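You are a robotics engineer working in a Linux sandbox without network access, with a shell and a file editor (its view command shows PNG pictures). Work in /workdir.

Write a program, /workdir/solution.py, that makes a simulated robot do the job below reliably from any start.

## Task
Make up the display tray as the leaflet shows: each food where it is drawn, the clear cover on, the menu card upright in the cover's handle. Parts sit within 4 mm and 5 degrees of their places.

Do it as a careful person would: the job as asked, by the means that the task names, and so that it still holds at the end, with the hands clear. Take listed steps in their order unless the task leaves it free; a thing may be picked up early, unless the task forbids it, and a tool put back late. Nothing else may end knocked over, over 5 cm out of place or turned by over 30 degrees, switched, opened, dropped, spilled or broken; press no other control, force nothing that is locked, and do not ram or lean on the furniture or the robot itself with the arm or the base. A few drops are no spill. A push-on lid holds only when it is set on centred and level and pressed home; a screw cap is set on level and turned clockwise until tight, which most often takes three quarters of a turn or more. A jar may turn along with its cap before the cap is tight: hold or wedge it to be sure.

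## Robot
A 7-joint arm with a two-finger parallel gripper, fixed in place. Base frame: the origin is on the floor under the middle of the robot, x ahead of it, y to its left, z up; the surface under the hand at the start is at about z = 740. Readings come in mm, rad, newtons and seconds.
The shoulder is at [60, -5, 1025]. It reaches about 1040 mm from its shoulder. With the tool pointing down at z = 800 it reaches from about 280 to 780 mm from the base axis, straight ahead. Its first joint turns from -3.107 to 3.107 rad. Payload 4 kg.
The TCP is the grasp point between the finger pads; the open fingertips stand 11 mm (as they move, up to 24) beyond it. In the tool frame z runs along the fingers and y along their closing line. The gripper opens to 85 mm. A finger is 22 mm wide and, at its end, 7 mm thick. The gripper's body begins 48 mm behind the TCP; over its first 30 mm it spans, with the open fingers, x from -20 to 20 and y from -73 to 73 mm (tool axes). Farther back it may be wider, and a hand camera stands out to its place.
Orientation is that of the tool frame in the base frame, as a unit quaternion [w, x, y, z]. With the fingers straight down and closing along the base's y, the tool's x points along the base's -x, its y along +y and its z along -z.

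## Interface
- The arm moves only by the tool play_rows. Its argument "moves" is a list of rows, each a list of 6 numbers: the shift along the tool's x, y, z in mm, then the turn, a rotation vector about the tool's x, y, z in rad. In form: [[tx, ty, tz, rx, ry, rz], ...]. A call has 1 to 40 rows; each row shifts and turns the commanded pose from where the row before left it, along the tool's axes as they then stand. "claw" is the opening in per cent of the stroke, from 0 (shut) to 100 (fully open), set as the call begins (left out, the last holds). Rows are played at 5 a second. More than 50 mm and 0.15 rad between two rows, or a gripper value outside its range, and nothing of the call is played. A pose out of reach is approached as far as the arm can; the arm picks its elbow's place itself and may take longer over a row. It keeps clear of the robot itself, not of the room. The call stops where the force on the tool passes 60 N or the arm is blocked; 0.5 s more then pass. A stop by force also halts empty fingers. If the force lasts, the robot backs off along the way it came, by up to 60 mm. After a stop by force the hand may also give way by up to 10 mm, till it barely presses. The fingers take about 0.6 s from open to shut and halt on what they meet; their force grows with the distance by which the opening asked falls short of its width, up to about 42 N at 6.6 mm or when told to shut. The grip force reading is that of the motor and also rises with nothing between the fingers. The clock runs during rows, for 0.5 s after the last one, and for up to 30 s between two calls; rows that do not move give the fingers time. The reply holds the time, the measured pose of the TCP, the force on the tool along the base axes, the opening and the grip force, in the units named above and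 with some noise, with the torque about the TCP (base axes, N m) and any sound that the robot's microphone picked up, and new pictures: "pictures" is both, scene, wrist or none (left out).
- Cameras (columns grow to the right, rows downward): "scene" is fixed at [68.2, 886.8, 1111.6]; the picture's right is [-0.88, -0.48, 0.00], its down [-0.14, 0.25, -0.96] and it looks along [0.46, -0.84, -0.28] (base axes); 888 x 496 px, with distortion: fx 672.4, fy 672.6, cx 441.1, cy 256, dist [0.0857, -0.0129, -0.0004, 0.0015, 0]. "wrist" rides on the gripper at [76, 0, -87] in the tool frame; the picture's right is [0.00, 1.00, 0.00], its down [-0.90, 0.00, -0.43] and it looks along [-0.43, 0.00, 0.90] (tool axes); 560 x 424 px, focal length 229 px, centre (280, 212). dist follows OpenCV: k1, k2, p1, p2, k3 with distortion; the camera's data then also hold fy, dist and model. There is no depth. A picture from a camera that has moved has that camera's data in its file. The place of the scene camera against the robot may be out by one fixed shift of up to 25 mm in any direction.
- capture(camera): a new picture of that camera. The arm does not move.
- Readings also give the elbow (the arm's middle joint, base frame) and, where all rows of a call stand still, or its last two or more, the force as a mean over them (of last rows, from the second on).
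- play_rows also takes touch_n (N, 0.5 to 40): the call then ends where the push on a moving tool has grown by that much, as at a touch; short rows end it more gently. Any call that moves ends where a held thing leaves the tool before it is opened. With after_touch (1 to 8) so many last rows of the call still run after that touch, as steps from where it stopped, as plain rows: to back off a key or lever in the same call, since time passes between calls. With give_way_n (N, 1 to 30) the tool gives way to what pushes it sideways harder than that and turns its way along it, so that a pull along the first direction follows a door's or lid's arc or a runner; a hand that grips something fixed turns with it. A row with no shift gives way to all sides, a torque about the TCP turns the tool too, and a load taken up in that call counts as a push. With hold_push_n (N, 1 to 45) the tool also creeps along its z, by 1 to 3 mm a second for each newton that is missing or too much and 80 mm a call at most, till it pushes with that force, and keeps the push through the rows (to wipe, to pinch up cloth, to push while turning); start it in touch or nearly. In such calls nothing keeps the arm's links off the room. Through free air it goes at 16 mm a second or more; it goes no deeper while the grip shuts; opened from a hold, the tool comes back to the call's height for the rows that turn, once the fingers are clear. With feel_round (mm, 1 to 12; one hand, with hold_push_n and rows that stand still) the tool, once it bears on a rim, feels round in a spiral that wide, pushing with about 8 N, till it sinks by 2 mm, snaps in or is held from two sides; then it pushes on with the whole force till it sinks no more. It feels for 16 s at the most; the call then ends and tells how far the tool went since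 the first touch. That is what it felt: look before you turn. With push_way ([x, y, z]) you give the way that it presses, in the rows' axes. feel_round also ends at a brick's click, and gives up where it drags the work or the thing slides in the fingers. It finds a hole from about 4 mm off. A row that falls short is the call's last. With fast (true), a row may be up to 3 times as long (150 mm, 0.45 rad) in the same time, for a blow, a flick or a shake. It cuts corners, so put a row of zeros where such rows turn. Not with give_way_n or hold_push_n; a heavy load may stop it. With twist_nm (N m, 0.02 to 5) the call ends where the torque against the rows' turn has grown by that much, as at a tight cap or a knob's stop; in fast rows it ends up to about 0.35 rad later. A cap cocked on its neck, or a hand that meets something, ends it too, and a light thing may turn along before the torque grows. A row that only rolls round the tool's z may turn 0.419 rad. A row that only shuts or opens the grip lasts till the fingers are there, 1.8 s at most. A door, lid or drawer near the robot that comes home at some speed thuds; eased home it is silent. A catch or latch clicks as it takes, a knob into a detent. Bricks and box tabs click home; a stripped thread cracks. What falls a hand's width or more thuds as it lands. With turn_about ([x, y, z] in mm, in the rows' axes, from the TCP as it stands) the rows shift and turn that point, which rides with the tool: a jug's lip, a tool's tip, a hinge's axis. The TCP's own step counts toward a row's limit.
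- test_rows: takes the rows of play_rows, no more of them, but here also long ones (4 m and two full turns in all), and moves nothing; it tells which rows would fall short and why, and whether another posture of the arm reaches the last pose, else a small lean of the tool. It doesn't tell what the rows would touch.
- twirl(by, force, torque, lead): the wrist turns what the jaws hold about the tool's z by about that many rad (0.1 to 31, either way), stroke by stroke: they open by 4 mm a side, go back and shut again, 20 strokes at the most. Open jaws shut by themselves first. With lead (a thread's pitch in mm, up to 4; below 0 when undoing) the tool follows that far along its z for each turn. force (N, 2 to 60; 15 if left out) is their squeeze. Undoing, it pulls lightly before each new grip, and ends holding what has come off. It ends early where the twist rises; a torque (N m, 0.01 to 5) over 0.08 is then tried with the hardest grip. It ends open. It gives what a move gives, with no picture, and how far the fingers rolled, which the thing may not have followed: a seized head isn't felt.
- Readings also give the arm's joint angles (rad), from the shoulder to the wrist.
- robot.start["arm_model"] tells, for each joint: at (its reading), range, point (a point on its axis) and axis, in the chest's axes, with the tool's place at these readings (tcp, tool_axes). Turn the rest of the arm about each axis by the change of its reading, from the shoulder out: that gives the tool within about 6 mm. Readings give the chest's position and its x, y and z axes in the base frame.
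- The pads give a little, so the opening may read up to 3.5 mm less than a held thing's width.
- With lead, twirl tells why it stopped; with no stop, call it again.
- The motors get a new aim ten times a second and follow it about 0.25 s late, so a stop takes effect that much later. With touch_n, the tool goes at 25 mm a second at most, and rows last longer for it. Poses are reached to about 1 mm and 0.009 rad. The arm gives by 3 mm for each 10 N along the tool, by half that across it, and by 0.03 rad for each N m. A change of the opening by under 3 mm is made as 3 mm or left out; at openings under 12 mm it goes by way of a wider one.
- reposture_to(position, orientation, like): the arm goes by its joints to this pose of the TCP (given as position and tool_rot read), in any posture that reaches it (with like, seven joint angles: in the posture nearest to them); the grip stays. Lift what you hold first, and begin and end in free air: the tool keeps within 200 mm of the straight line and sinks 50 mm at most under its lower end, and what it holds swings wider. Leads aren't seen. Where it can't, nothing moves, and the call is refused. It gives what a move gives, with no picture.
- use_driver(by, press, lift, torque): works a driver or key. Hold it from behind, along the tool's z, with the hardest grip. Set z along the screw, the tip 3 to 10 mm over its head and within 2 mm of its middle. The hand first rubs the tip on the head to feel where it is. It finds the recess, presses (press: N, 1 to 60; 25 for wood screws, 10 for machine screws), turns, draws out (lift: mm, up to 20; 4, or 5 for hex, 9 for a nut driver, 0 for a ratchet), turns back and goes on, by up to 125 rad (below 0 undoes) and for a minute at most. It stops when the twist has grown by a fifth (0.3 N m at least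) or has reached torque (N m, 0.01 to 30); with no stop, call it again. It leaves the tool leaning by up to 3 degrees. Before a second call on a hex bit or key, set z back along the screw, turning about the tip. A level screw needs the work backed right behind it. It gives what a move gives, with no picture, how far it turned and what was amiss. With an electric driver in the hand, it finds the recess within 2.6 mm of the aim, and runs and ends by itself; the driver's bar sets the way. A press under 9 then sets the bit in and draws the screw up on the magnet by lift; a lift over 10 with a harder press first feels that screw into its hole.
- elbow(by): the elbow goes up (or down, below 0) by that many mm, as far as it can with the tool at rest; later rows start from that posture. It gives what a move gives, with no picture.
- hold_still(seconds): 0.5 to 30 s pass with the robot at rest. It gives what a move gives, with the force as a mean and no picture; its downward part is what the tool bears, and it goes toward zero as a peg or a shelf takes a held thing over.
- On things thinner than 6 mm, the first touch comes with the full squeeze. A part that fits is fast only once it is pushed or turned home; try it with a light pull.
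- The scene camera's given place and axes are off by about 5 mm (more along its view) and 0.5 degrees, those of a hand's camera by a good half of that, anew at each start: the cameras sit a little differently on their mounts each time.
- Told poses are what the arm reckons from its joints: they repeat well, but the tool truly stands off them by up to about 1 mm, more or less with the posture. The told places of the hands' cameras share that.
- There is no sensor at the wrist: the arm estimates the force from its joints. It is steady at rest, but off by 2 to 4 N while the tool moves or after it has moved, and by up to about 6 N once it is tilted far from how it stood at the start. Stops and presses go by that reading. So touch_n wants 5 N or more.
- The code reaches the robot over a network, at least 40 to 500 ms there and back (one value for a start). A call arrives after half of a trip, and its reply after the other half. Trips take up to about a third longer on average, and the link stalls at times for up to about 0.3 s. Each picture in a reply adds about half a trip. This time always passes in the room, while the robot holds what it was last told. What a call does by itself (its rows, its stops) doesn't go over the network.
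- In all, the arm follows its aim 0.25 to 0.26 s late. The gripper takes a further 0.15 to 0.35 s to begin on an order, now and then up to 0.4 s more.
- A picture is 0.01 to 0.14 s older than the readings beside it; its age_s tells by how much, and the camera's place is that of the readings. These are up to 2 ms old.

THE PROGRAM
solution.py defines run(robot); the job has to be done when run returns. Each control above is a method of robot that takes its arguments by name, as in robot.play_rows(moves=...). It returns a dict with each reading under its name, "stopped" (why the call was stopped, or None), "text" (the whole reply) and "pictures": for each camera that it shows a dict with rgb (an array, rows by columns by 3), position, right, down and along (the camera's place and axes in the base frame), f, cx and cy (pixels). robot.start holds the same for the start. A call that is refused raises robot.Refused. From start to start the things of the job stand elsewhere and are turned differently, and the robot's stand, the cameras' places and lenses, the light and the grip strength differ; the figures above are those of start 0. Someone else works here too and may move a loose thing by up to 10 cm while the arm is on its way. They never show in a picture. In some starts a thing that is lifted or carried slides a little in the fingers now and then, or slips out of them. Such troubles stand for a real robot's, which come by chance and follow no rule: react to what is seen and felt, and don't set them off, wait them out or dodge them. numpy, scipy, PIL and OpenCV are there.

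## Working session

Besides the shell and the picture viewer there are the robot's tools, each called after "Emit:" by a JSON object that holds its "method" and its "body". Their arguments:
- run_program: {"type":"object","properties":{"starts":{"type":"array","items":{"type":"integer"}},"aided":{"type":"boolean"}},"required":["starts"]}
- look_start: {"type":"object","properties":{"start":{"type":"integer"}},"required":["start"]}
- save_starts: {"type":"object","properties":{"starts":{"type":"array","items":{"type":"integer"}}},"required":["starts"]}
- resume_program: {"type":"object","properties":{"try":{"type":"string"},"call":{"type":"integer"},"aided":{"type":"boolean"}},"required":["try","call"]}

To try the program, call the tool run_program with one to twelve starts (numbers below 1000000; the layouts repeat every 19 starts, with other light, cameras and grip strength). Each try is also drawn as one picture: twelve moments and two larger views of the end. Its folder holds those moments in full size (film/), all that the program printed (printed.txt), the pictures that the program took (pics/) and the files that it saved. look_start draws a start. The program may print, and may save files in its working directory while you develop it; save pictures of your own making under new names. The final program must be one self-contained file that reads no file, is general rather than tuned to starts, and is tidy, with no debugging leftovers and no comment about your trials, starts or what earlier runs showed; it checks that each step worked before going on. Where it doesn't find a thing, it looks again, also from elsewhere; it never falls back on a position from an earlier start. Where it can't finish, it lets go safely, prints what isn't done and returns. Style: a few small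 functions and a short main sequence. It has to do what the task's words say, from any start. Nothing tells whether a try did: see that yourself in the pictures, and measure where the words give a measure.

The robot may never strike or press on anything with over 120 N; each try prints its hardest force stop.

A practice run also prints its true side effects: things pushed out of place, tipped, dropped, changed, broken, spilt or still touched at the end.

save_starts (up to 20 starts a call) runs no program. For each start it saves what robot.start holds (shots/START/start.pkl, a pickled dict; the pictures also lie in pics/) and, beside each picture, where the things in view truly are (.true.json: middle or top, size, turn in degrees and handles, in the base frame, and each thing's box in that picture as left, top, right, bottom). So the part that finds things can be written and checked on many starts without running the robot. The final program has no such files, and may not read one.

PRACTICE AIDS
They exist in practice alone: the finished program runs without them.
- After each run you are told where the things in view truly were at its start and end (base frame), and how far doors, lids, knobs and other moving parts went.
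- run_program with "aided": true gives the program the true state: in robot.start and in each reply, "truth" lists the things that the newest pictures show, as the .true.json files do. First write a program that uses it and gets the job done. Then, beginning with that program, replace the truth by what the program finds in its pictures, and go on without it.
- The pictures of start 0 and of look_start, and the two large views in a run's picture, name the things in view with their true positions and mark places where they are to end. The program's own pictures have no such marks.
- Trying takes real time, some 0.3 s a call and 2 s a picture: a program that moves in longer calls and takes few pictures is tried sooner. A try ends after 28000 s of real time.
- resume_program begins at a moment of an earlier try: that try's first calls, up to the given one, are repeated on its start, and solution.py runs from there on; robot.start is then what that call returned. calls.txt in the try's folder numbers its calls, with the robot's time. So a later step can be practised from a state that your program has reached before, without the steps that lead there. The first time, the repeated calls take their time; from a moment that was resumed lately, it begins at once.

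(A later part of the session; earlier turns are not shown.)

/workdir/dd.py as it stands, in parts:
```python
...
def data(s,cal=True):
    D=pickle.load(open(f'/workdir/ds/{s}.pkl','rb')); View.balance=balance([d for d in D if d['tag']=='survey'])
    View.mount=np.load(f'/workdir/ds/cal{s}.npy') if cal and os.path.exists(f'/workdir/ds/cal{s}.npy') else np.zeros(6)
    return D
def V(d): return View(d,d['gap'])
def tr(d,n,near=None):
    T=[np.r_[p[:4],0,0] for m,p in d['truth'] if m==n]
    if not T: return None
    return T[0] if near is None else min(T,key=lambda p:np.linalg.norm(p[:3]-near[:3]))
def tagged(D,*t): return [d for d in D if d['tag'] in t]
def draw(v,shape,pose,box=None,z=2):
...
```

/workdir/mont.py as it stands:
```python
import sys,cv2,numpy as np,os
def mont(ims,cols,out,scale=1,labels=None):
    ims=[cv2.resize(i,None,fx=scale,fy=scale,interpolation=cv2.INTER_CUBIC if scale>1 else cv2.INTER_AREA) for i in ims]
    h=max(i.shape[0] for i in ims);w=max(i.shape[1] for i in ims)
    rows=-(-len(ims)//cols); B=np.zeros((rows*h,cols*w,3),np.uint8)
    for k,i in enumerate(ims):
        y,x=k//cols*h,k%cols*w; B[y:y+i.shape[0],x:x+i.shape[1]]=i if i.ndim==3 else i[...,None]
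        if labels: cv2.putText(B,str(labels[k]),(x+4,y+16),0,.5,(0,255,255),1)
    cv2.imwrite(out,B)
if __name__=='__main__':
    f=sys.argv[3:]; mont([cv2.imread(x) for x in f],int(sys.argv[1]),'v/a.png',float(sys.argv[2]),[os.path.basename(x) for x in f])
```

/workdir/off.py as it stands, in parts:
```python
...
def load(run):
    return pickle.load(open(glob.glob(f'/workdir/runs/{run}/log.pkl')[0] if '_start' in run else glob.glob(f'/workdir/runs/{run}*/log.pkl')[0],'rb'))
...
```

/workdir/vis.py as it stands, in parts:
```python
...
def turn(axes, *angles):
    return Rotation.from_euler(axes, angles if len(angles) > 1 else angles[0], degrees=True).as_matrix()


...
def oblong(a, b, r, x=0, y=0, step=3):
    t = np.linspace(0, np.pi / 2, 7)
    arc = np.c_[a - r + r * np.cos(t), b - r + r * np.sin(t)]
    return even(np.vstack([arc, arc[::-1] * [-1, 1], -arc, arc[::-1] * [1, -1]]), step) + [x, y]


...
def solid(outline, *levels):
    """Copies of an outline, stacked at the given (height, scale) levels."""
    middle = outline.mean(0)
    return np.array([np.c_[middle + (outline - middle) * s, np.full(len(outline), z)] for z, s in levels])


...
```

```bash
cd /workdir && cat dev.py && cat aided.py
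```

```text
import numpy as np, pickle
from scipy.spatial.transform import Rotation as Rot
np.set_printoptions(suppress=True,precision=2,linewidth=160)
def pose(r):
    w,x,y,z=r['tool_rot']
    return np.array(r['position'],float), Rot.from_quat([x,y,z,w]).as_matrix()
D0=np.diag([1.,-1,-1])
def Rz(a): return Rot.from_euler('z',a,degrees=True).as_matrix()
def Ry(a): return Rot.from_euler('y',a,degrees=True).as_matrix()
def Rx(a): return Rot.from_euler('x',a,degrees=True).as_matrix()
def wrap(a): return (a+180)%360-180
def tool(yaw,pitch=0): return Rz(yaw)@D0@Ry(pitch)
def split(p,R):
    z=R[:,2]; ax=np.cross([0,0,-1],z); s=np.linalg.norm(ax)
    t=ax/max(s,1e-9)*np.arctan2(s,-z[2])
    Q=Rot.from_rotvec(-t).as_matrix()@R
    w=p-309.5*z
    az=np.degrees(np.arctan2(w[1],w[0]-60))
    return t, az+wrap(np.degrees(np.arctan2(Q[1,0],Q[0,0]))-az)
def tip(g): return 11+np.sqrt(57.5**2-(g/2-5.5)**2)-44
class Arm:
    loud=True
    def __init__(s,robot):
        s.robot=robot; s.r=robot.start; s.p,s.R=pose(s.r); s.log=[]; s.truth=robot.start.get('truth')
    def note(s,r,tag=''):
        assert len(s.log)<260,'too many calls'
        s.r=r; r['tag']=tag; s.log.append(r); s.p,s.R=pose(r)
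        if r.get('truth') and r.get('pictures'): s.truth=r['truth']
        extra={k:v for k,v in r.items() if k not in ('stopped','text','clock','position','tool_rot','wrist_force','torque','finger_gap','grip_force','joint angles','elbow','chest position','chest axes','truth','pictures','tag') and not k.startswith('joints allow')}
        return extra
    def home(s,p,R):
        az=np.arctan2(p[1],p[0]-60); x,y,z,w=Rot.from_matrix(R).as_quat()
        r=s.robot.reposture_to(position=list(map(float,p)),orientation=[w,x,y,z],like=[float(az),.3,0,1.4,0,1.3,0])
        s.note(r); s.p,s.R=np.array(p,float),R
    def rows(s,p,R,step=45,turn=0.13):
        p=np.asarray(p,float)
        t0,y0=split(s.p,s.R); t1,y1=split(p,R)
        n=max(1,int(np.ceil(max(np.linalg.norm(p-s.p)/step,np.hypot(np.linalg.norm(t1-t0),np.radians(y1-y0))/turn*1.05))))
        out=[];q,Q=s.p,s.R
        for k in np.arange(1,n+1)/n:
            q1=s.p+(p-s.p)*k; Q1=Rot.from_rotvec(t0+(t1-t0)*k).as_matrix()@tool(y0+(y1-y0)*k)
            out.append([*map(float,Q.T@(q1-q)),*map(float,Rot.from_matrix(Q.T@Q1).as_rotvec())]); q,Q=q1,Q1
        return out
    def go(s,p,R=None,step=45,turn=0.13,still=0,gap=None,tag='',**kw):
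        R=s.R if R is None else R
        if gap is not None: kw['claw']=float(np.clip(gap/.85,0,100))
        rows=s.rows(p,R,step,turn)+[[0.]*6]*still
        while len(rows)>40:
            s.robot.play_rows(moves=rows[:40]); rows=rows[40:]
        r=s.robot.play_rows(moves=rows,**kw)
        x=s.note(r,tag); x.pop('mean force',0)
        if s.loud or (x or r['stopped']) and 'as was asked' not in (r['stopped'] or ''): print('  !go',tag,'err',np.round(s.p-p),r['finger_gap'],(r['stopped'] or str(x))[:50])
        if not r['stopped'] and np.linalg.norm(s.p-p)<5: s.p,s.R=np.array(p,float),R
        return r
    def grip(s,gap,n=3,tag='',**kw):
        keep=s.p,s.R
        r=s.robot.play_rows(moves=[[0.]*6]*n,claw=float(np.clip(gap/.85,0,100)),**kw); x=s.note(r,tag); x.pop('mean force',0)
        if not r['stopped']: s.p,s.R=keep
        print('grip',tag,gap,'->',r['finger_gap'],r['grip_force'],r['position'],r['wrist_force'],r['stopped'] or '',x or ''); return r
    def thing(s,name,k=0):
        t=[t for t in s.truth if t['name']==name][k]; return np.array(t['centre']),t['yaw'],t
    def save(s,name='log.pkl'):
        pickle.dump([s.robot.start]+s.log,open(name,'wb'))

CAM=np.array([76.,0,-87])
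def view(target,dist,yaw,pitch,row=18):
    """TCP pose with the target `row` degrees above the picture's middle."""
    R=tool(yaw,pitch); a=np.radians(25.5-row)
    return np.array(target,float)-R@(CAM+dist*np.array([-np.sin(a),0,np.cos(a)])),R
def reach(p,R): return np.linalg.norm(p-309.5*R[:,2]-[60,0,1025])
import sys; sys.path.insert(0,'/workdir')
from dev import *
NAMES=dict(tray='display tray',rice='rice block',fritter='vegetable fritter',chicken='fried chicken piece',tempeh='tempeh finger',corn='corn round',melon='watermelon block',cover='clear tray cover',card='menu card',leaf='leaflet')
# height, width, asked, turn of tool, anchor x, anchor z, tip z, symmetry
FOOD=dict(rice=(38,54,49,0,0,19,10,2),fritter=(22,50,38,-5,0,11,5,1),chicken=(30,46,42.3,-2,-7,15,8,1),tempeh=(19,26,22.3,0,0,12,9,2),melon=(26,41,36.3,90,0,15,9,1),corn=(34,46,41,0,0,27,22,14))
JOB=[('fritter',-13.3,43.7,90),('rice',-88,43,90),('chicken',83.7,44.5,150),('tempeh',-89,-42.5,0),('tempeh',-89,-66,0),('melon',89,-51,180),('corn',0,-51,180/14)]
def az(p): return np.degrees(np.arctan2(p[1],p[0]-60))
def rel(p,R): return abs(wrap(split(p,R)[1]-az(p-309.5*R[:,2])))
def lean(p,R,lim=722):
    d=np.array([p[0]-60,p[1],0.]); ax=np.cross([0,0,-1],d/np.linalg.norm(d))
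    for t in range(0,45):
        Q=Rot.from_rotvec(ax*np.radians(t)).as_matrix()@R
        if reach(p,Q)<=lim: break
    return Q
def above(a,c,h,yaw,pitch=0,back=0,**kw):
    """camera h over c"""
    R=tool(yaw,pitch); cam=np.r_[c[:2],c[2]+h]-Rz(yaw)@[back,0,0]
    d=np.array([c[0]-60,c[1],0.]); ax=np.cross([0,0,-1],d/np.linalg.norm(d))
    for t in range(0,45):
        T=Rot.from_rotvec(ax*np.radians(t)).as_matrix(); Q=T@R; p=c[:3]+T@(cam-c[:3])-Q@CAM
        if reach(p,Q)<=722: break
    return a.go(p,Q,pictures='wrist',**kw)
def get(a,n,near=None):
    T=[t for t in a.truth if t['name']==NAMES[n]]
    t=T[0] if near is None else min(T,key=lambda t:np.hypot(*(np.array(t['centre'][:2])-near[:2])))
    return np.array([*t['centre'][:2],t['foot_top_z'][0],t['yaw']-(90 if n=='tray' else 0),t['tilt']],float)
def inT(T,p): return np.r_[(Rz(-T[3])@(p[:3]-T[:3])),wrap(p[3]-T[3]),p[4]].round(1)
def onT(T,u,v,z,yaw=0): return np.r_[T[:3]+Rz(T[3])@[u,v,z],T[3]+yaw]
def hand(n,p,turn,pitch):
    h,w,ask,_,ax,azz,tz,_=FOOD[n]; R=tool(p[3]+turn,pitch); c,s=np.cos(np.radians(pitch)),abs(np.sin(np.radians(pitch)))
    d=(azz-max(tz,3+11*s))/c
    return p[:3]+Rz(p[3])@[ax,0,azz]+(d-tip(w))*R[:,2],R
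def plan(n,p,q):
    best=None
    for turn in (FOOD[n][3],FOOD[n][3]+180) if n!='corn' else np.arange(14)*360/14:
      for sym in np.arange(FOOD[n][7])*360/FOOD[n][7]:
        if n=='corn' and abs(wrap(2*(turn+sym+180/14)))<179 and abs(abs(wrap(turn+sym+180/14))-90)>1: continue
        for pitch in range(-12,28,3):
            c=abs(pitch)
            for x in (p,q+[0,0,0,sym]):
                P,R=hand(n,x,turn,pitch); c+=3*max(0,reach(P+[0,0,30],R)-722)+rel(P,R)/30+max(0,rel(P,R)-135)/2
            if best is None or c<best[0]: best=(c,turn,sym,pitch)
    return best
def food(a,n,u,v,yaw,k,p):
    h,w,ask=FOOD[n][:3]; T=get(a,'tray'); q=onT(T,u,v,2,yaw); p=get(a,n,p)
    c,turn,sym,pitch=plan(n,p[:4],q)
    above(a,p[:3]+[0,0,h/2],160,p[3]+turn,tag=n+':top',gap=85)
    for i in range(3):
        p=get(a,n,p); c,turn,sym,pitch=plan(n,p[:4],q); P,R=hand(n,p,turn,pitch)
        H=P-R[:,2]*50; a.go(H,lean(H,R,728),gap=w+14,pictures='wrist',tag=n+':hover'); p1=get(a,n,p)
        if np.abs(p1-p).max()<2: break
        print('MOVED',n,p,p1)
    a.go(P,R,step=15,pictures='wrist',tag=n+':down')
    if np.abs(get(a,n,p)-p).max()>1.5: print('MOVED at grip',n,p,get(a,n,p))
    a.go(P,R,gap=w+3.5,still=2); r=a.go(P,R,gap=ask,still=3); g0=r['finger_gap'],r['grip_force']
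    H=P+[0,0,75]; a.go(H,lean(H,R),step=25,pictures='wrist',tag=n+':lift')
    def inhand():
        x=get(a,n,a.p); x0=hand(n,x,turn,pitch)[0]; return np.r_[a.R.T@(a.p-x0),wrap(x[3]+turn-split(a.p,a.R)[1]),x[4]].round(1)
    i0=inhand()
    if abs(i0[2])>15: print('SLIP',n,i0,get(a,n,p)-p,a.r['stopped'],a.r['finger_gap']); return food(a,n,u,v,yaw,k,p)
    P,R=hand(n,q+[0,0,0,sym],turn,pitch); H=P+[0,0,62]; a.go(H,lean(H,R,728),pictures='wrist',tag=n+':over'); i1=inhand(); g1=a.r['finger_gap'],a.r['grip_force']
    if np.abs(i1[:3]).max()>15:
        x=get(a,n,a.p); print('DROP',n,i1,x,inT(get(a,'tray'),x),a.r['stopped'],a.r['finger_gap'])
        if x[4]<10: return food(a,n,u,v,yaw,k,x)
        return
    T1=get(a,'tray')
    if np.abs(T1-T).max()>1.5: print('MOVED tray',T,T1)
    T=T1; q=onT(T,u,v,3.5+(10 if k==4 else 0),yaw); P,R=hand(n,q+[0,0,0,sym],turn,pitch)
    a.go(P+[0,0,50],R); r=a.go(P,R,step=10,pictures='wrist',tag=n+':set'); F=r['wrist_force']
    a.go(P,R,gap=max(w+2.5,ask+3.2),still=3); a.go(P+[0,0,50],R,step=15)
    above(a,q[:3]+[0,0,h/2],170,q[3]+sym+turn,tag=n+':placed')
    e=inT(get(a,'tray'),get(a,n,q))-[u,v,3,yaw+sym,0]; e[3]=wrap(e[3]); f=lambda x:'('+' '.join('%.0f'%t for t in x)+')'
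    print('%-7s t%d p%d'%(n,turn,pitch),g0,g1,f(i0),f(i1),'F%.0f'%F[2],'placed',f(e),'tray',f((get(a,'tray')-T)[[0,1,3]]))
    if k==3:
        T=get(a,'tray'); y=min((T[3],T[3]+180),key=lambda y:abs(wrap(y-az(T)))); R=tool(y)
        a.go(onT(T,-89,-70,90)[:3],R,gap=0); a.go(onT(T,-89,-70,7+tip(0))[:3],R,step=15)
        a.go(onT(T,-89,-59,7+tip(0))[:3],R,step=3); a.go(onT(T,-89,-65,7+tip(0))[:3],R,step=5); a.go(onT(T,-89,-65,90)[:3],R,step=20)
        above(a,q[:3]+[0,0,h/2],170,y,tag=n+':pushed',gap=85)
        print('   pushed',inT(get(a,'tray'),get(a,n,q)),'tray',(get(a,'tray')-T)[[0,1,3]])
def cover(a):
    p=get(a,'cover'); above(a,p[:3]+[0,0,40],260,az(p),pitch=10,tag='cover:top',gap=85); p=get(a,'cover'); T=get(a,'tray')
    def best(y,at): return min((y,y+180),key=lambda y:abs(wrap(y-az(at))))
    y=best(p[3]+90,p); z=np.array([0,0,48+tip(22)]); P=p[:3]+z
    pitch=next((t for t in range(0,26) if reach(P+[0,0,15],tool(y,t))<724),None)
    if pitch is None:
        R=lean(P+[0,0,25],tool(y)); a.go(P+[0,0,70],lean(P+[0,0,70],tool(y)),gap=45); a.go(P+[0,0,10],R,step=15); a.go(P+[0,0,10],R,gap=30,still=2)
        d=np.array([P[0]-60,P[1],0]); D=P-d/np.linalg.norm(d)*(np.linalg.norm(d)-708)
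        a.go(D+[0,0,10],R,step=8); a.go(a.p,R,gap=45,still=2); a.go(D+[0,0,70],R,step=20)
        p0=p; above(a,D-z+[0,0,40],260,az(p),pitch=10,tag='cover:top',gap=85); p=get(a,'cover'); print('dragged',p0,p); y=best(p[3]+90,p); P=p[:3]+z; pitch=0
    R=tool(y,pitch); a.go(P+[0,0,60],lean(P+[0,0,60],R,728),gap=45,pictures='wrist',tag='cover:hover')
    if np.abs(get(a,'cover')-p).max()>1.5: print('MOVED cover',p,get(a,'cover')); p=get(a,'cover'); y=best(p[3]+90,p); P=p[:3]+z; R=tool(y,pitch); a.go(P+[0,0,60],R)
    a.go(P,R,step=15); r=a.go(P,R,gap=0,still=4)
    H=P+[0,0,75]; r=a.go(H,lean(H,R,728),step=15,pictures='wrist',tag='cover:lift',still=3); x=get(a,'cover')-p
    if abs(x[2]-75)>2 or np.abs(x[[0,1,3,4]]).max()>1.5: print('  lifted',x,r['finger_gap'])
    if r['finger_gap']<15: return cover(a)
    R=tool(best(T[3],T),pitch); P=T[:3]+z
    a.go(P+[0,0,70],R,step=30,turn=.09,pictures='wrist',tag='cover:over'); T=get(a,'tray'); x=inT(T,get(a,'cover')); print('cover p%d over'%pitch,x)
    P=T[:3]+z; a.go(P+[0,0,52],R,step=10,pictures='wrist',tag='cover:low'); r=a.go(P+[0,0,25],R,step=2,touch_n=8,pictures='wrist',tag='cover:set')
    a.go(a.p,R,gap=45,still=3); a.go(a.p+[0,0,50],R,step=15)
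    above(a,T[:3]+[0,0,60],250,best(T[3]+90,T),pitch=10,tag='cover:placed',gap=85); print('  placed',inT(get(a,'tray'),get(a,'cover')))
def card(a):
    def best(y,at): return min((y,y+180),key=lambda y:abs(wrap(y-az(at))))
    p=get(a,'card'); a.go([a.p[0],a.p[1],930]); above(a,p[:3]+[0,0,40],190,best(p[3]+90,p),tag='card:top',gap=85)
    for i in range(2):
        p=get(a,'card'); y=best(p[3]+90,p); A=np.r_[p[:2],792]
        def P_(A,R): return A+(8-tip(70))*R[:,2]
        pitch=next(t for t in range(0,50) if reach(P_(A,tool(y,t))+[0,0,20],tool(y,t))<724); R=tool(y,pitch); P=P_(A,R)
        H=P-R[:,2]*45; a.go(H,lean(H,R,728),gap=85,pictures='wrist',tag='card:hover')
        if np.abs(get(a,'card')-p).max()<1.5: break
        print('MOVED card',p,get(a,'card'))
    a.go(P,R,step=10,pictures='wrist',tag='card:down'); a.go(P,R,gap=73.5,still=2); r=a.go(P,R,gap=68,still=3); print('card pitch',pitch,r['finger_gap'],r['grip_force'])
    r=a.go(P+[0,0,22],R,step=8,pictures='wrist',tag='card:lift'); print('  lift',get(a,'card')-p)
    H=a.p-Rz(az(p))@[40,0,0]+[0,0,95]; a.go(H,lean(H,R),step=25)
    c=get(a,'cover'); R=tool(best(c[3],c),pitch); P=P_(c[:3]+[0,0,72+44],R)
    a.go(P+[0,0,12],R,pictures='wrist',tag='card:over'); print('  over',inT(get(a,'cover'),get(a,'card'))-[0,0,84,0,0],a.r['finger_gap'])
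    r=a.go(P-[0,0,18],R,step=2,touch_n=6,pictures='wrist',tag='card:set'); print('  touch',(a.p-P).round(1),inT(get(a,'tray'),get(a,'card')))
    a.go(a.p,R,gap=85,still=3); a.go(a.p+[0,0,50],R,step=15)
    y=best(c[3]+90,c); above(a,c[:3]+[0,0,118],130,y,tag='card:placed',gap=30); x=get(a,'card'); print('  placed',inT(get(a,'tray'),x))
    R=tool(y); P=np.r_[c[:2],c[2]+118-18+tip(3)]
    a.go(P+[0,0,40],R,pictures='wrist',tag='card:hover2'); a.go(P,R,step=10); r=a.go(P,R,gap=0,still=4,pictures='wrist',tag='card:regrip'); x=inT(get(a,'tray'),get(a,'card'))
    a.go(P,R,gap=20,still=3); a.go(P+[0,0,50],R,step=15)
    above(a,c[:3]+[0,0,118],130,y,tag='card:placed2',gap=85); print('  regrip',r['finger_gap'],x,inT(get(a,'tray'),get(a,'card')))
def run(robot):
    a=Arm(robot); a.loud=False
    try:
        a.home([450,0,1080],tool(0,20)); seen=None
        for z in (-70,-35,0,35):
            a.go(np.array([60,0,1090])+Rz(z)@[480,0,0],tool(z,28),pictures='wrist',tag='survey')
        T=get(a,'tray')
        for dy,h in ((-135,250),(-45,200),(45,270),(135,220)):
            above(a,T[:3]+[0,0,44],h,az(T)+dy,pitch=8,tag='tray')
        P0={n:get(a,n) for n in FOOD}
        far=[np.array(t['centre']) for t in a.truth if t['name']==NAMES['tempeh']]
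        for k,(n,u,v,yaw) in enumerate(JOB): food(a,n,u,v,yaw,k,far[k-3] if n=='tempeh' else P0[n])
        cover(a); card(a); a.go([450,0,1080],tool(0,20))
        T=get(a,'tray'); d=max(600,np.hypot(T[0]-60,T[1])+120); a.go(np.array([60,0,930])+Rz(az(T)-3)@[d,0,0],tool(az(T)-3,62),pictures='wrist',tag='leaf')
    finally: a.save()
```

```bash
cd /workdir && cat dd.py && cat learn.py && cat mk.py
```

```text
import pickle,numpy as np,cv2,os
from vis import *
from mont import mont
np.set_printoptions(suppress=True,precision=2,linewidth=170)
def balance(pictures):
    c=np.log(np.concatenate([p['rgb'][:240:4,::4].reshape(-1,3) for p in pictures])+8.); g=c[(c[:,0]+c[:,2]-2*c[:,1]<-.2)&(c[:,1]>3.5)]
    return np.exp(np.array([-.16,0,-.15])-np.median(g-g[:,1:2],0))
def data(s,cal=True):
    D=pickle.load(open(f'/workdir/ds/{s}.pkl','rb')); View.balance=balance([d for d in D if d['tag']=='survey'])
    View.mount=np.load(f'/workdir/ds/cal{s}.npy') if cal and os.path.exists(f'/workdir/ds/cal{s}.npy') else np.zeros(6)
    return D
def V(d): return View(d,d['gap'])
def tr(d,n,near=None):
    T=[np.r_[p[:4],0,0] for m,p in d['truth'] if m==n]
    if not T: return None
    return T[0] if near is None else min(T,key=lambda p:np.linalg.norm(p[:3]-near[:3]))
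def tagged(D,*t): return [d for d in D if d['tag'] in t]
def draw(v,shape,pose,box=None,z=2):
    im=np.ascontiguousarray(v.rgb[...,::-1].clip(0,255).astype(np.uint8)); o=np.zeros(2)
    if box:
        c=v.project(placed(np.concatenate([r.reshape(-1,3) for r,_ in shape]).mean(0),pose)); o=np.round(c-np.array(box)/2); im=cv2.warpAffine(im,np.float32([[1,0,-o[0]],[0,1,-o[1]]]),box)
    im=cv2.resize(im,None,fx=z,fy=z,interpolation=cv2.INTER_CUBIC)
    for r,cue in shape:
        X,uv,N=silhouette(r,pose,v)
        if not len(X): continue
        e=edges(v,uv,N,cue,2)
        for u,k in zip(uv,e): cv2.circle(im,tuple(np.round((u-o+.5)*z-.5).astype(int)),0,(255,255,0) if abs(k)<1 else (255,0,255),2 if z>=2 else 1)
    return im
def top(v,pose,z,W,H,S):
    u,w=np.meshgrid((np.arange(int(W*S))+.5)/S-W/2,H/2-(np.arange(int(H*S))+.5)/S)
    uv=v.project(placed(np.stack([u,w,z+0*u],-1),pose)); return v.sample(uv),v.shows(uv)
from dd import *
def gather(name,tags,runs=range(19),pick=None):
    G=[]
    for s in runs:
        D=data(s)
        for t in tags:
            for d in tagged(D,t)[:1]:
                p=tr(d,name,d['tcp'])
                if p is not None and min(q[4] for m,q in d['truth'] if m==name)<3: G.append([V(d),View.mount.copy(),p,t,s])
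    return G
def score(sh,G,slack,spans=(3,2),full=False):
    e=[];E=[]
    for v,m,p,t,s in G:
        View.mount=m; p1,q=fit(sh,p,[v],slack,spans); E.append(np.r_[p1-p,q]); o=[]
        for r,c in sh:
            X,uv,N=silhouette(r,p1,v)
            if len(X): o.append(edges(v,uv,N,c,2))
        if o: e.append(np.nan_to_num(abs(np.concatenate(o)),nan=9).clip(0,1.2).mean())
    return (np.mean(e),np.array(E)) if full else np.mean(e)
def descend(build,x,step,G,slack,rounds=3):
    x=np.array(x,float); step=np.array(step,float); best=score(build(*x),G,slack)
    for r in range(rounds):
        for k in np.flatnonzero(step):
            for sg in (1,-1):
                moved=False
                for _ in range(6):
                    y=x.copy(); y[k]+=sg*step[k]; c=score(build(*y),G,slack)
                    if c<best-1e-4: x,best,moved=y,c,True
                    else: break
                if moved: break
        step/=2; print(x.round(2).tolist(),round(best,3),flush=True)
    return x
def report(sh,G,slack,spans=(6,4,2.5,2,2)):
    c,E=score(sh,G,slack,spans,True); T=np.array([g[3] for g in G]); Y=np.radians([g[2][3] for g in G])
    E[:,:2]=np.c_[E[:,0]*np.cos(Y)+E[:,1]*np.sin(Y),E[:,1]*np.cos(Y)-E[:,0]*np.sin(Y)]
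    for t in dict.fromkeys(T): e=E[T==t]; print('%-15s'%t,len(e),'mean',e[:,:4].mean(0),'sd',e[:,:4].std(0),'max',abs(e[:,:4]).max(0),'q',e[:,6].mean().round(2),e[:,6].min().round(2))
# compact per-run data sets
import pickle,glob,os,sys,numpy as np
os.makedirs('ds',exist_ok=True)
N={'display tray':'tray','rice block':'rice','vegetable fritter':'fritter','fried chicken piece':'chicken','tempeh finger':'tempeh','corn round':'corn','watermelon block':'melon','clear tray cover':'cover','menu card':'card','card stand':'stand','portion pan':'pan','leaflet':'leaflet'}
for f in sorted(glob.glob('runs/009*/log.pkl')+glob.glob('runs/011*/log.pkl')+glob.glob('runs/017*/log.pkl')+glob.glob('runs/019*/log.pkl')):
    s=int(f.split('start')[1].split('/')[0]); out=[]
    for r in pickle.load(open(f,'rb'))[1:]:
        if r.get('pictures') and 'wrist' in r['pictures']:
            d=dict(r['pictures']['wrist']); d.update(tag=r['tag'],gap=r['finger_gap'],tcp=np.array(r['position']),quat=r['tool_rot'])
            d['truth']=[(N[t['name']],np.array([*t['centre'][:2],t['foot_top_z'][0],t['yaw']-(90 if t['name'] in('display tray','clear tray cover') else 0),t['tilt']],float)) for t in r['truth']]
            out.append(d)
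    pickle.dump(out,open(f'ds/{s}.pkl','wb')); print(s,len(out),end='; ')
print({k:v for k,v in d.items() if k not in('rgb','truth')})
```

View /workdir/v/leaf.png

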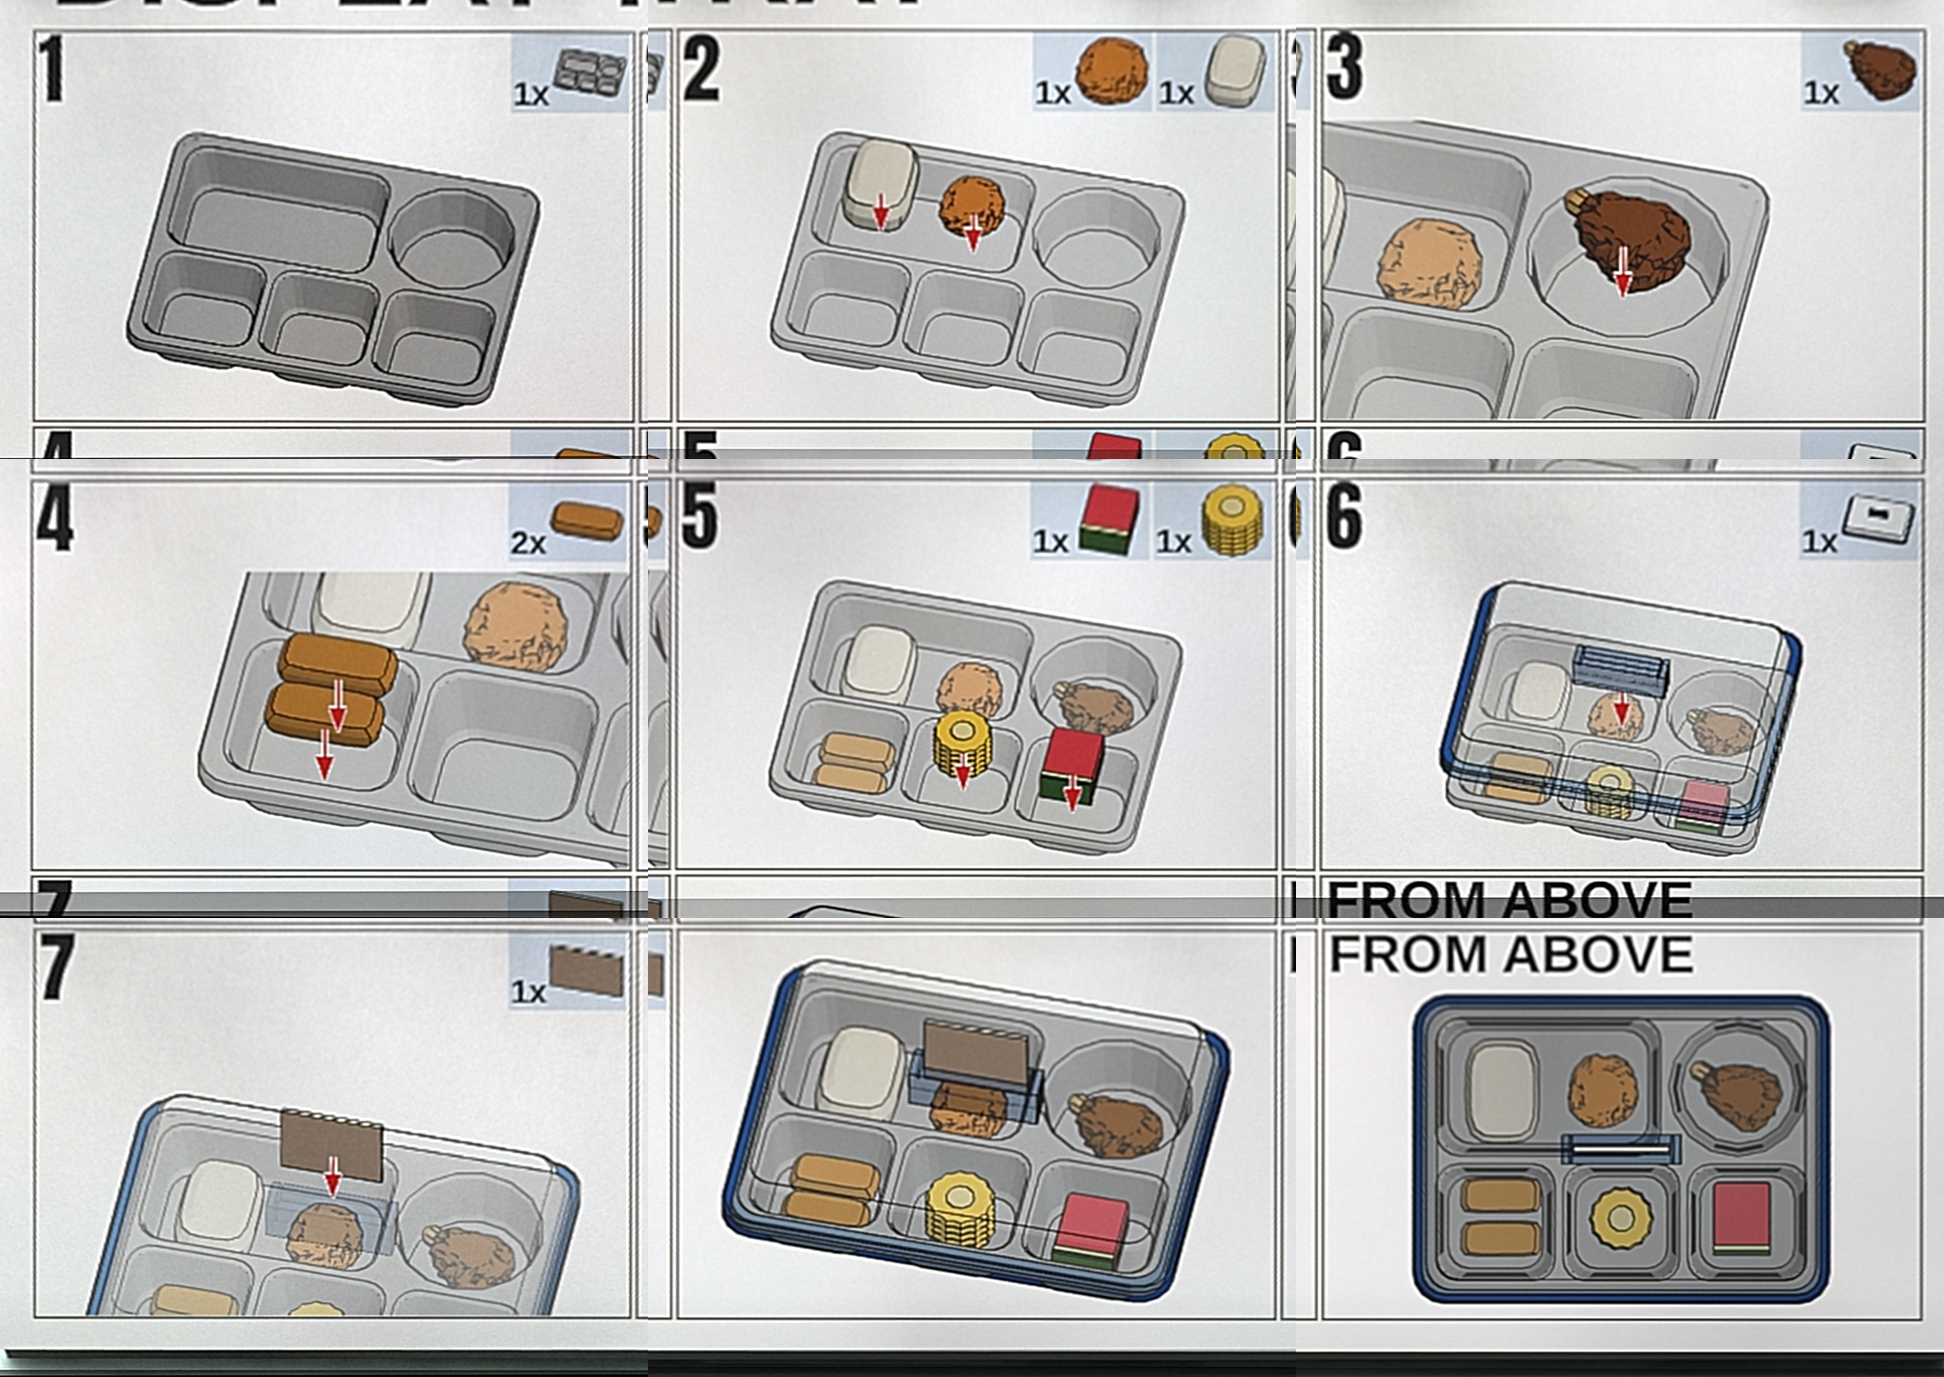

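```bash
cd /workdir && cat mont.py && cat > t.py <<'E'
from dd import *
ims=[]
for s in (0,2,7):
    D=data(s)
    ims+= [d['rgb'][...,::-1] for d in tagged(D,'survey')]
im=np.vstack([np.hstack(ims[i*4:i*4+4]) for i in range(3)])
cv2.imwrite('v/a.png',cv2.resize(im,None,fx=.85,fy=.85,interpolation=cv2.INTER_AREA))
E
python3 t.py
```

```text
import sys,cv2,numpy as np,os
def mont(ims,cols,out,scale=1,labels=None):
    ims=[cv2.resize(i,None,fx=scale,fy=scale,interpolation=cv2.INTER_CUBIC if scale>1 else cv2.INTER_AREA) for i in ims]
    h=max(i.shape[0] for i in ims);w=max(i.shape[1] for i in ims)
    rows=-(-len(ims)//cols); B=np.zeros((rows*h,cols*w,3),np.uint8)
    for k,i in enumerate(ims):
        y,x=k//cols*h,k%cols*w; B[y:y+i.shape[0],x:x+i.shape[1]]=i if i.ndim==3 else i[...,None]
        if labels: cv2.putText(B,str(labels[k]),(x+4,y+16),0,.5,(0,255,255),1)
    cv2.imwrite(out,B)
if __name__=='__main__':
    f=sys.argv[3:]; mont([cv2.imread(x) for x in f],int(sys.argv[1]),'v/a.png',float(sys.argv[2]),[os.path.basename(x) for x in f])
```

View /workdir/v/a.png

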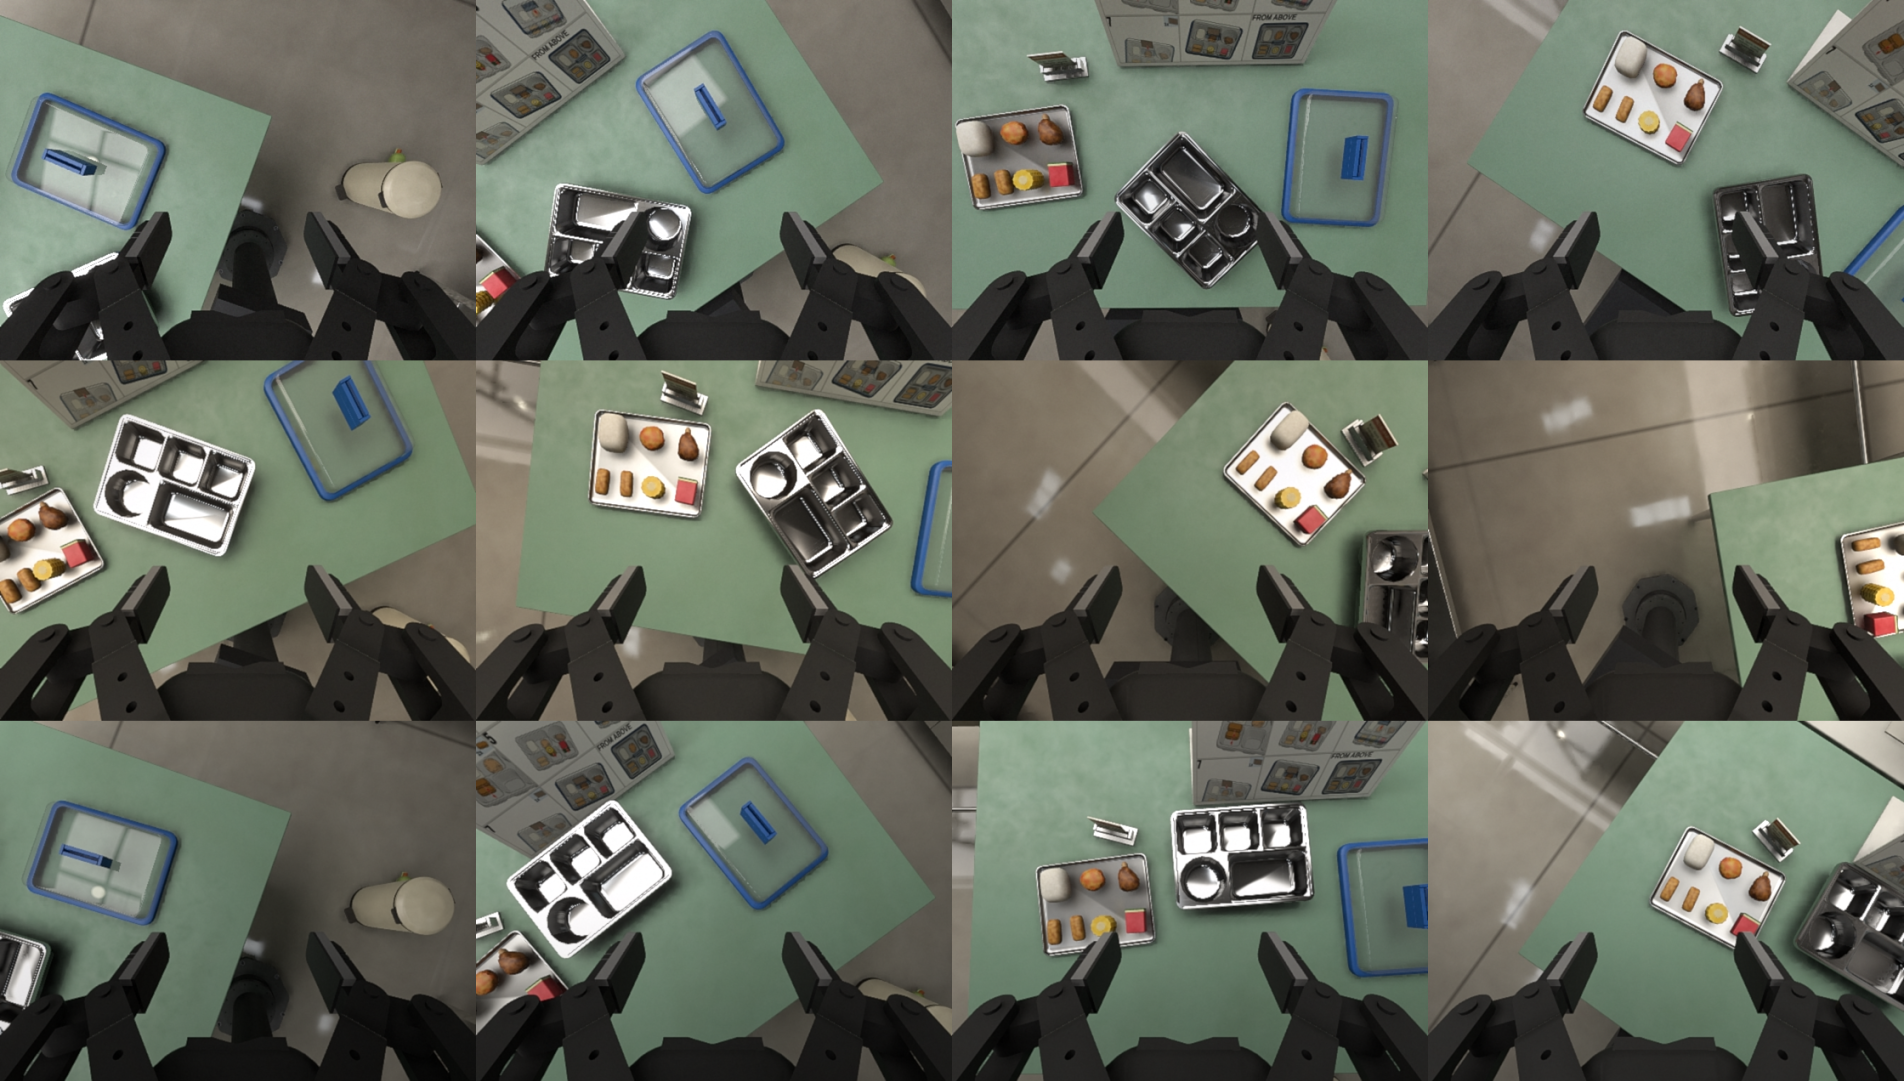

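```bash
cd /workdir && cat > t.py <<'E'
from dd import *
ims=[];L=[]
for s in (0,3,7):
    D=data(s)
    for d in D:
        if d['tag'] in('card:top','card:hover','card:down','card:over','card:set','card:placed'):
            v=V(d); p=tr(d,'card')
            im=draw(v,[(solid(oblong(35,1.5,.1,step=4),(60,1)),'any')],p,(150,150),2); ims.append(im); L.append(f"{s} {d['tag']}")
mont(ims,6,'v/a.png',1,L)
print([ (m,p) for m,p in tagged(D,'card:top')[0]['truth']])
E
python3 t.py; python3 - <<'E'
import json,glob
for t in json.load(open(glob.glob('/workdir/shots/0/pics/*scene*.true.json')[0])): print(t)
E
```

```text
[('tray', array([ 682., -111.,  740., -266.,    0.])), ('rice', array([ 646., -201.,  743.,    4.,    0.])), ('fritter', array([ 636., -127.,  743., -177.,    0.])), ('chicken', array([ 632.,  -31.,  743., -116.,    0.])), ('tempeh', array([ 722., -198.,  743.,  -85.,    0.])), ('tempeh', array([ 753., -195.,  743.,  -86.,    0.])), ('corn', array([ 733., -107.,  743.,  -99.,    0.])), ('melon', array([726., -18., 743., -86.,   0.])), ('cover', array([ 683., -109.,  777.,  -86.,    0.])), ('card', array([ 750.,  177.,  748., -105.,    2.])), ('stand', array([751., 176., 740., -15.,   0.])), ('pan', array([580., 220., 740., -83.,   0.]))]
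time_s
things
```

View /workdir/v/a.png

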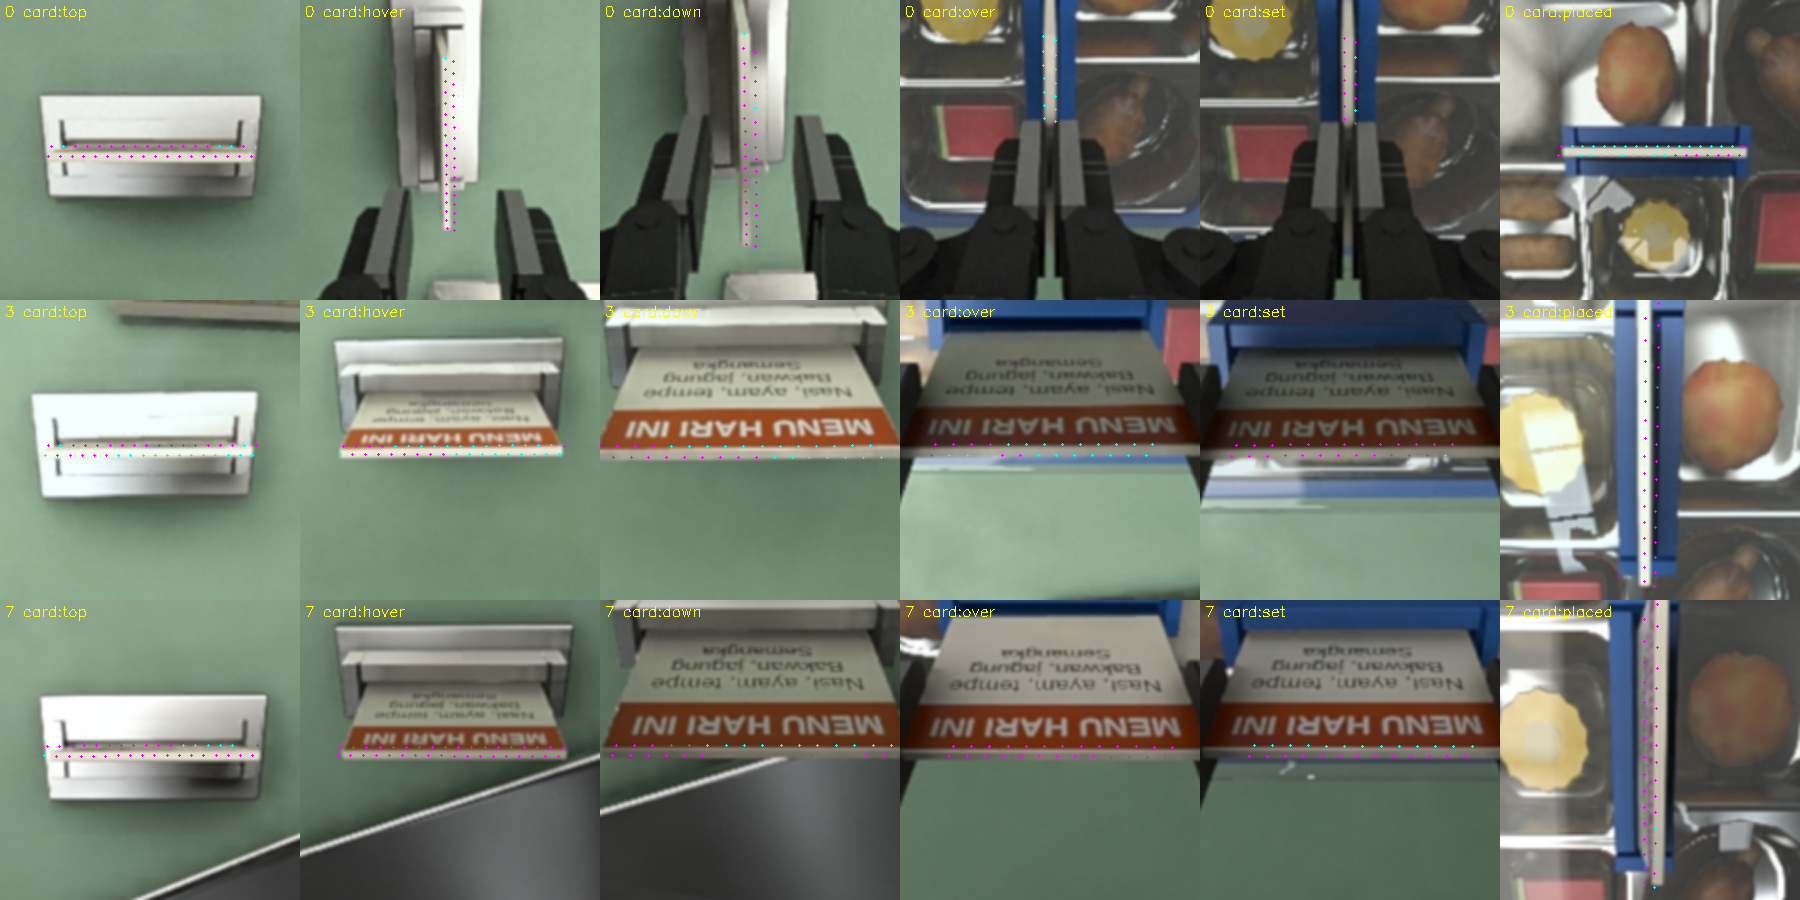

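```bash
cd /workdir && cat > t.py <<'E'
from dd import *
for s in range(19):
    D=data(s); d=tagged(D,'tray')[0]; p=tr(d,'card'); st=tr(d,'stand'); pan=tr(d,'pan')
    r=p[:2]-[60,0]; n=turn('z',p[3])[:2,1]; Dn=abs(r@n); Dl=abs(r@turn('z',p[3])[:2,0])
    print(s,p[:4],'d %.0f perp %.0f along %.0f roll %.0f'%(np.hypot(*r),Dn,Dl,np.degrees(np.arcsin(max(0,np.hypot(Dn,70)-727)/309.5))),'pan dist %.0f'%np.hypot(*(pan-p)[:2]), 'leaf',tr(d,'leaflet')[:4])
E
python3 t.py; ls runs; python3 - <<'E'
import json,glob
for t in json.load(open(glob.glob('/workdir/shots/0/pics/*scene*.true.json')[0]))['things']: print({k:v for k,v in t.items() if k!='box'})
E
```

```text
0 [761. 279. 748. -84.] d 754 perp 726 along 204 roll 0 pan dist 227 leaf [866. -48. 740. -89.]
1 [764.  63. 748. -58.] d 707 perp 630 along 320 roll 0 pan dist 250 leaf [ 964. -128.  740.  -88.]
2 [ 722. -384.  748. -145.] d 765 perp 694 along 322 roll 0 pan dist 165 leaf [ 574. -747.  740. -135.]
3 [783. 185. 748. -88.] d 746 perp 729 along 160 roll 1 pan dist 310 leaf [929. -10. 740. -90.]
4 [770.  27. 748. -97.] d 711 perp 701 along 113 roll 0 pan dist 327 leaf [ 927. -120.  740.  -90.]
5 [734. 353. 748. -99.] d 761 perp 610 along 454 roll 0 pan dist 180 leaf [883. -24. 740. -84.]
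6 [759. 345. 748. -98.] d 780 perp 644 along 439 roll 0 pan dist 227 leaf [929.  90. 740. -90.]
7 [ 750.  177.  748. -105.] d 712 perp 621 along 350 roll 0 pan dist 175 leaf [ 919. -214.  740.  -88.]
8 [ 704.  389.  748. -116.] d 752 perp 408 along 632 roll 0 pan dist 173 leaf [897.  61. 740. -91.]
9 [706. 165. 748. -87.] d 667 perp 654 along 131 roll 0 pan dist 191 leaf [916. -91. 740. -90.]
10 [790. 249. 748. -90.] d 771 perp 730 along 249 roll 1 pan dist 181 leaf [972. -75. 740. -91.]
11 [840. 301. 748. -89.] d 836 perp 785 along 287 roll 11 pan dist 254 leaf [977.  43. 740. -90.]
12 [ 742.  265.  748. -109.] d 732 perp 559 along 473 roll 0 pan dist 255 leaf [928.  48. 740. -99.]
13 [787. 170. 748. -72.] d 747 perp 744 along 63 roll 4 pan dist 219 leaf [961. -19. 740. -93.]
14 [ 811.   71.  748. -108.] d 754 perp 692 along 300 roll 0 pan dist 261 leaf [ 885. -229.  740.  -88.]
15 [ 865.  121.  748. -106.] d 814 perp 740 along 338 roll 3 pan dist 269 leaf [1029. -110.  740.  -90.]
16 [796. 305. 748. -58.] d 797 perp 786 along 131 roll 12 pan dist 225 leaf [1005.  121.  740.  -94.]
17 [872. 201. 748. -88.] d 837 perp 819 along 173 roll 18 pan dist 237 leaf [ 995. -193.  740.  -88.]
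18 [ 779.  129.  748. -108.] d 730 perp 644 along 345 roll 0 pan dist 284 leaf [965. -86. 740. -88.]
002_start1
003_start0
004_start0
005_start0
006_start0
007_start0
007_start1
007_start3
007_start4
007_start5
008_start3
009_start0
009_start17
010_start11
010_start15
010_start17
011_start1
011_start11
011_start14
011_start15
011_start2
011_start6
012_start15
012_start6
013_start15
013_start6
014_start1
014_start15
015_start0
015_start1
015_start3
015_start4
015_start5
015_start6
015_start7
015_start8
016_start0
016_start1
016_start3
016_start4
016_start5
016_start8
017_start3
017_start4
017_start5
017_start7
017_start8
017_start9
018_start4
019_start10
019_start12
019_start13
019_start16
019_start18
019_start4
{'name': 'display tray', 'centre': [442.0, -10.0, 763.0], 'size': [216.0, 296.0, 46.0], 'yaw': -46.0, 'tilt': 0, 'foot_top_z': [740.0, 786.0]}
{'name': 'rice block', 'centre': [604.0, 473.0, 763.0], 'size': [76.0, 54.0, 38.0], 'yaw': 8.0, 'tilt': 0, 'foot_top_z': [744.0, 782.0]}
{'name': 'vegetable fritter', 'centre': [618.0, 392.0, 755.0], 'size': [55.0, 50.0, 22.0], 'yaw': -62.0, 'tilt': 0, 'foot_top_z': [744.0, 766.0]}
{'name': 'fried chicken piece', 'centre': [624.0, 311.0, 759.0], 'size': [71.0, 48.0, 30.0], 'yaw': 15.0, 'tilt': 0, 'foot_top_z': [744.0, 774.0]}
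{'name': 'tempeh finger', 'centre': [498.0, 479.0, 753.0], 'size': [58.0, 26.0, 19.0], 'yaw': 6.0, 'tilt': 0, 'foot_top_z': [744.0, 763.0]}
{'name': 'tempeh finger', 'centre': [507.0, 426.0, 753.0], 'size': [58.0, 26.0, 19.0], 'yaw': 11.0, 'tilt': 0, 'foot_top_z': [744.0, 763.0]}
{'name': 'corn round', 'centre': [513.0, 362.0, 761.0], 'size': [46.0, 44.0, 34.0], 'yaw': -82.0, 'tilt': 0, 'foot_top_z': [744.0, 778.0]}
{'name': 'watermelon block', 'centre': [525.0, 291.0, 757.0], 'size': [41.0, 53.0, 26.0], 'yaw': -86.0, 'tilt': 0, 'foot_top_z': [744.0, 770.0]}
{'name': 'clear tray cover', 'centre': [556.0, -341.0, 776.0], 'size': [228.0, 308.0, 72.0], 'yaw': -94.0, 'tilt': 0, 'foot_top_z': [740.0, 812.0], 'handles': [[556.0, -341.0, 796.0]]}
{'name': 'menu card', 'centre': [761.0, 279.0, 778.0], 'size': [70.0, 3.0, 60.0], 'yaw': -84.0, 'tilt': 2, 'foot_top_z': [748.0, 808.0]}
{'name': 'leaflet', 'centre': [866.0, -48.0, 873.0], 'size': [420.0, 193.0, 265.0], 'yaw': -89.0, 'tilt': 0, 'foot_top_z': [740.0, 1005.0]}
```

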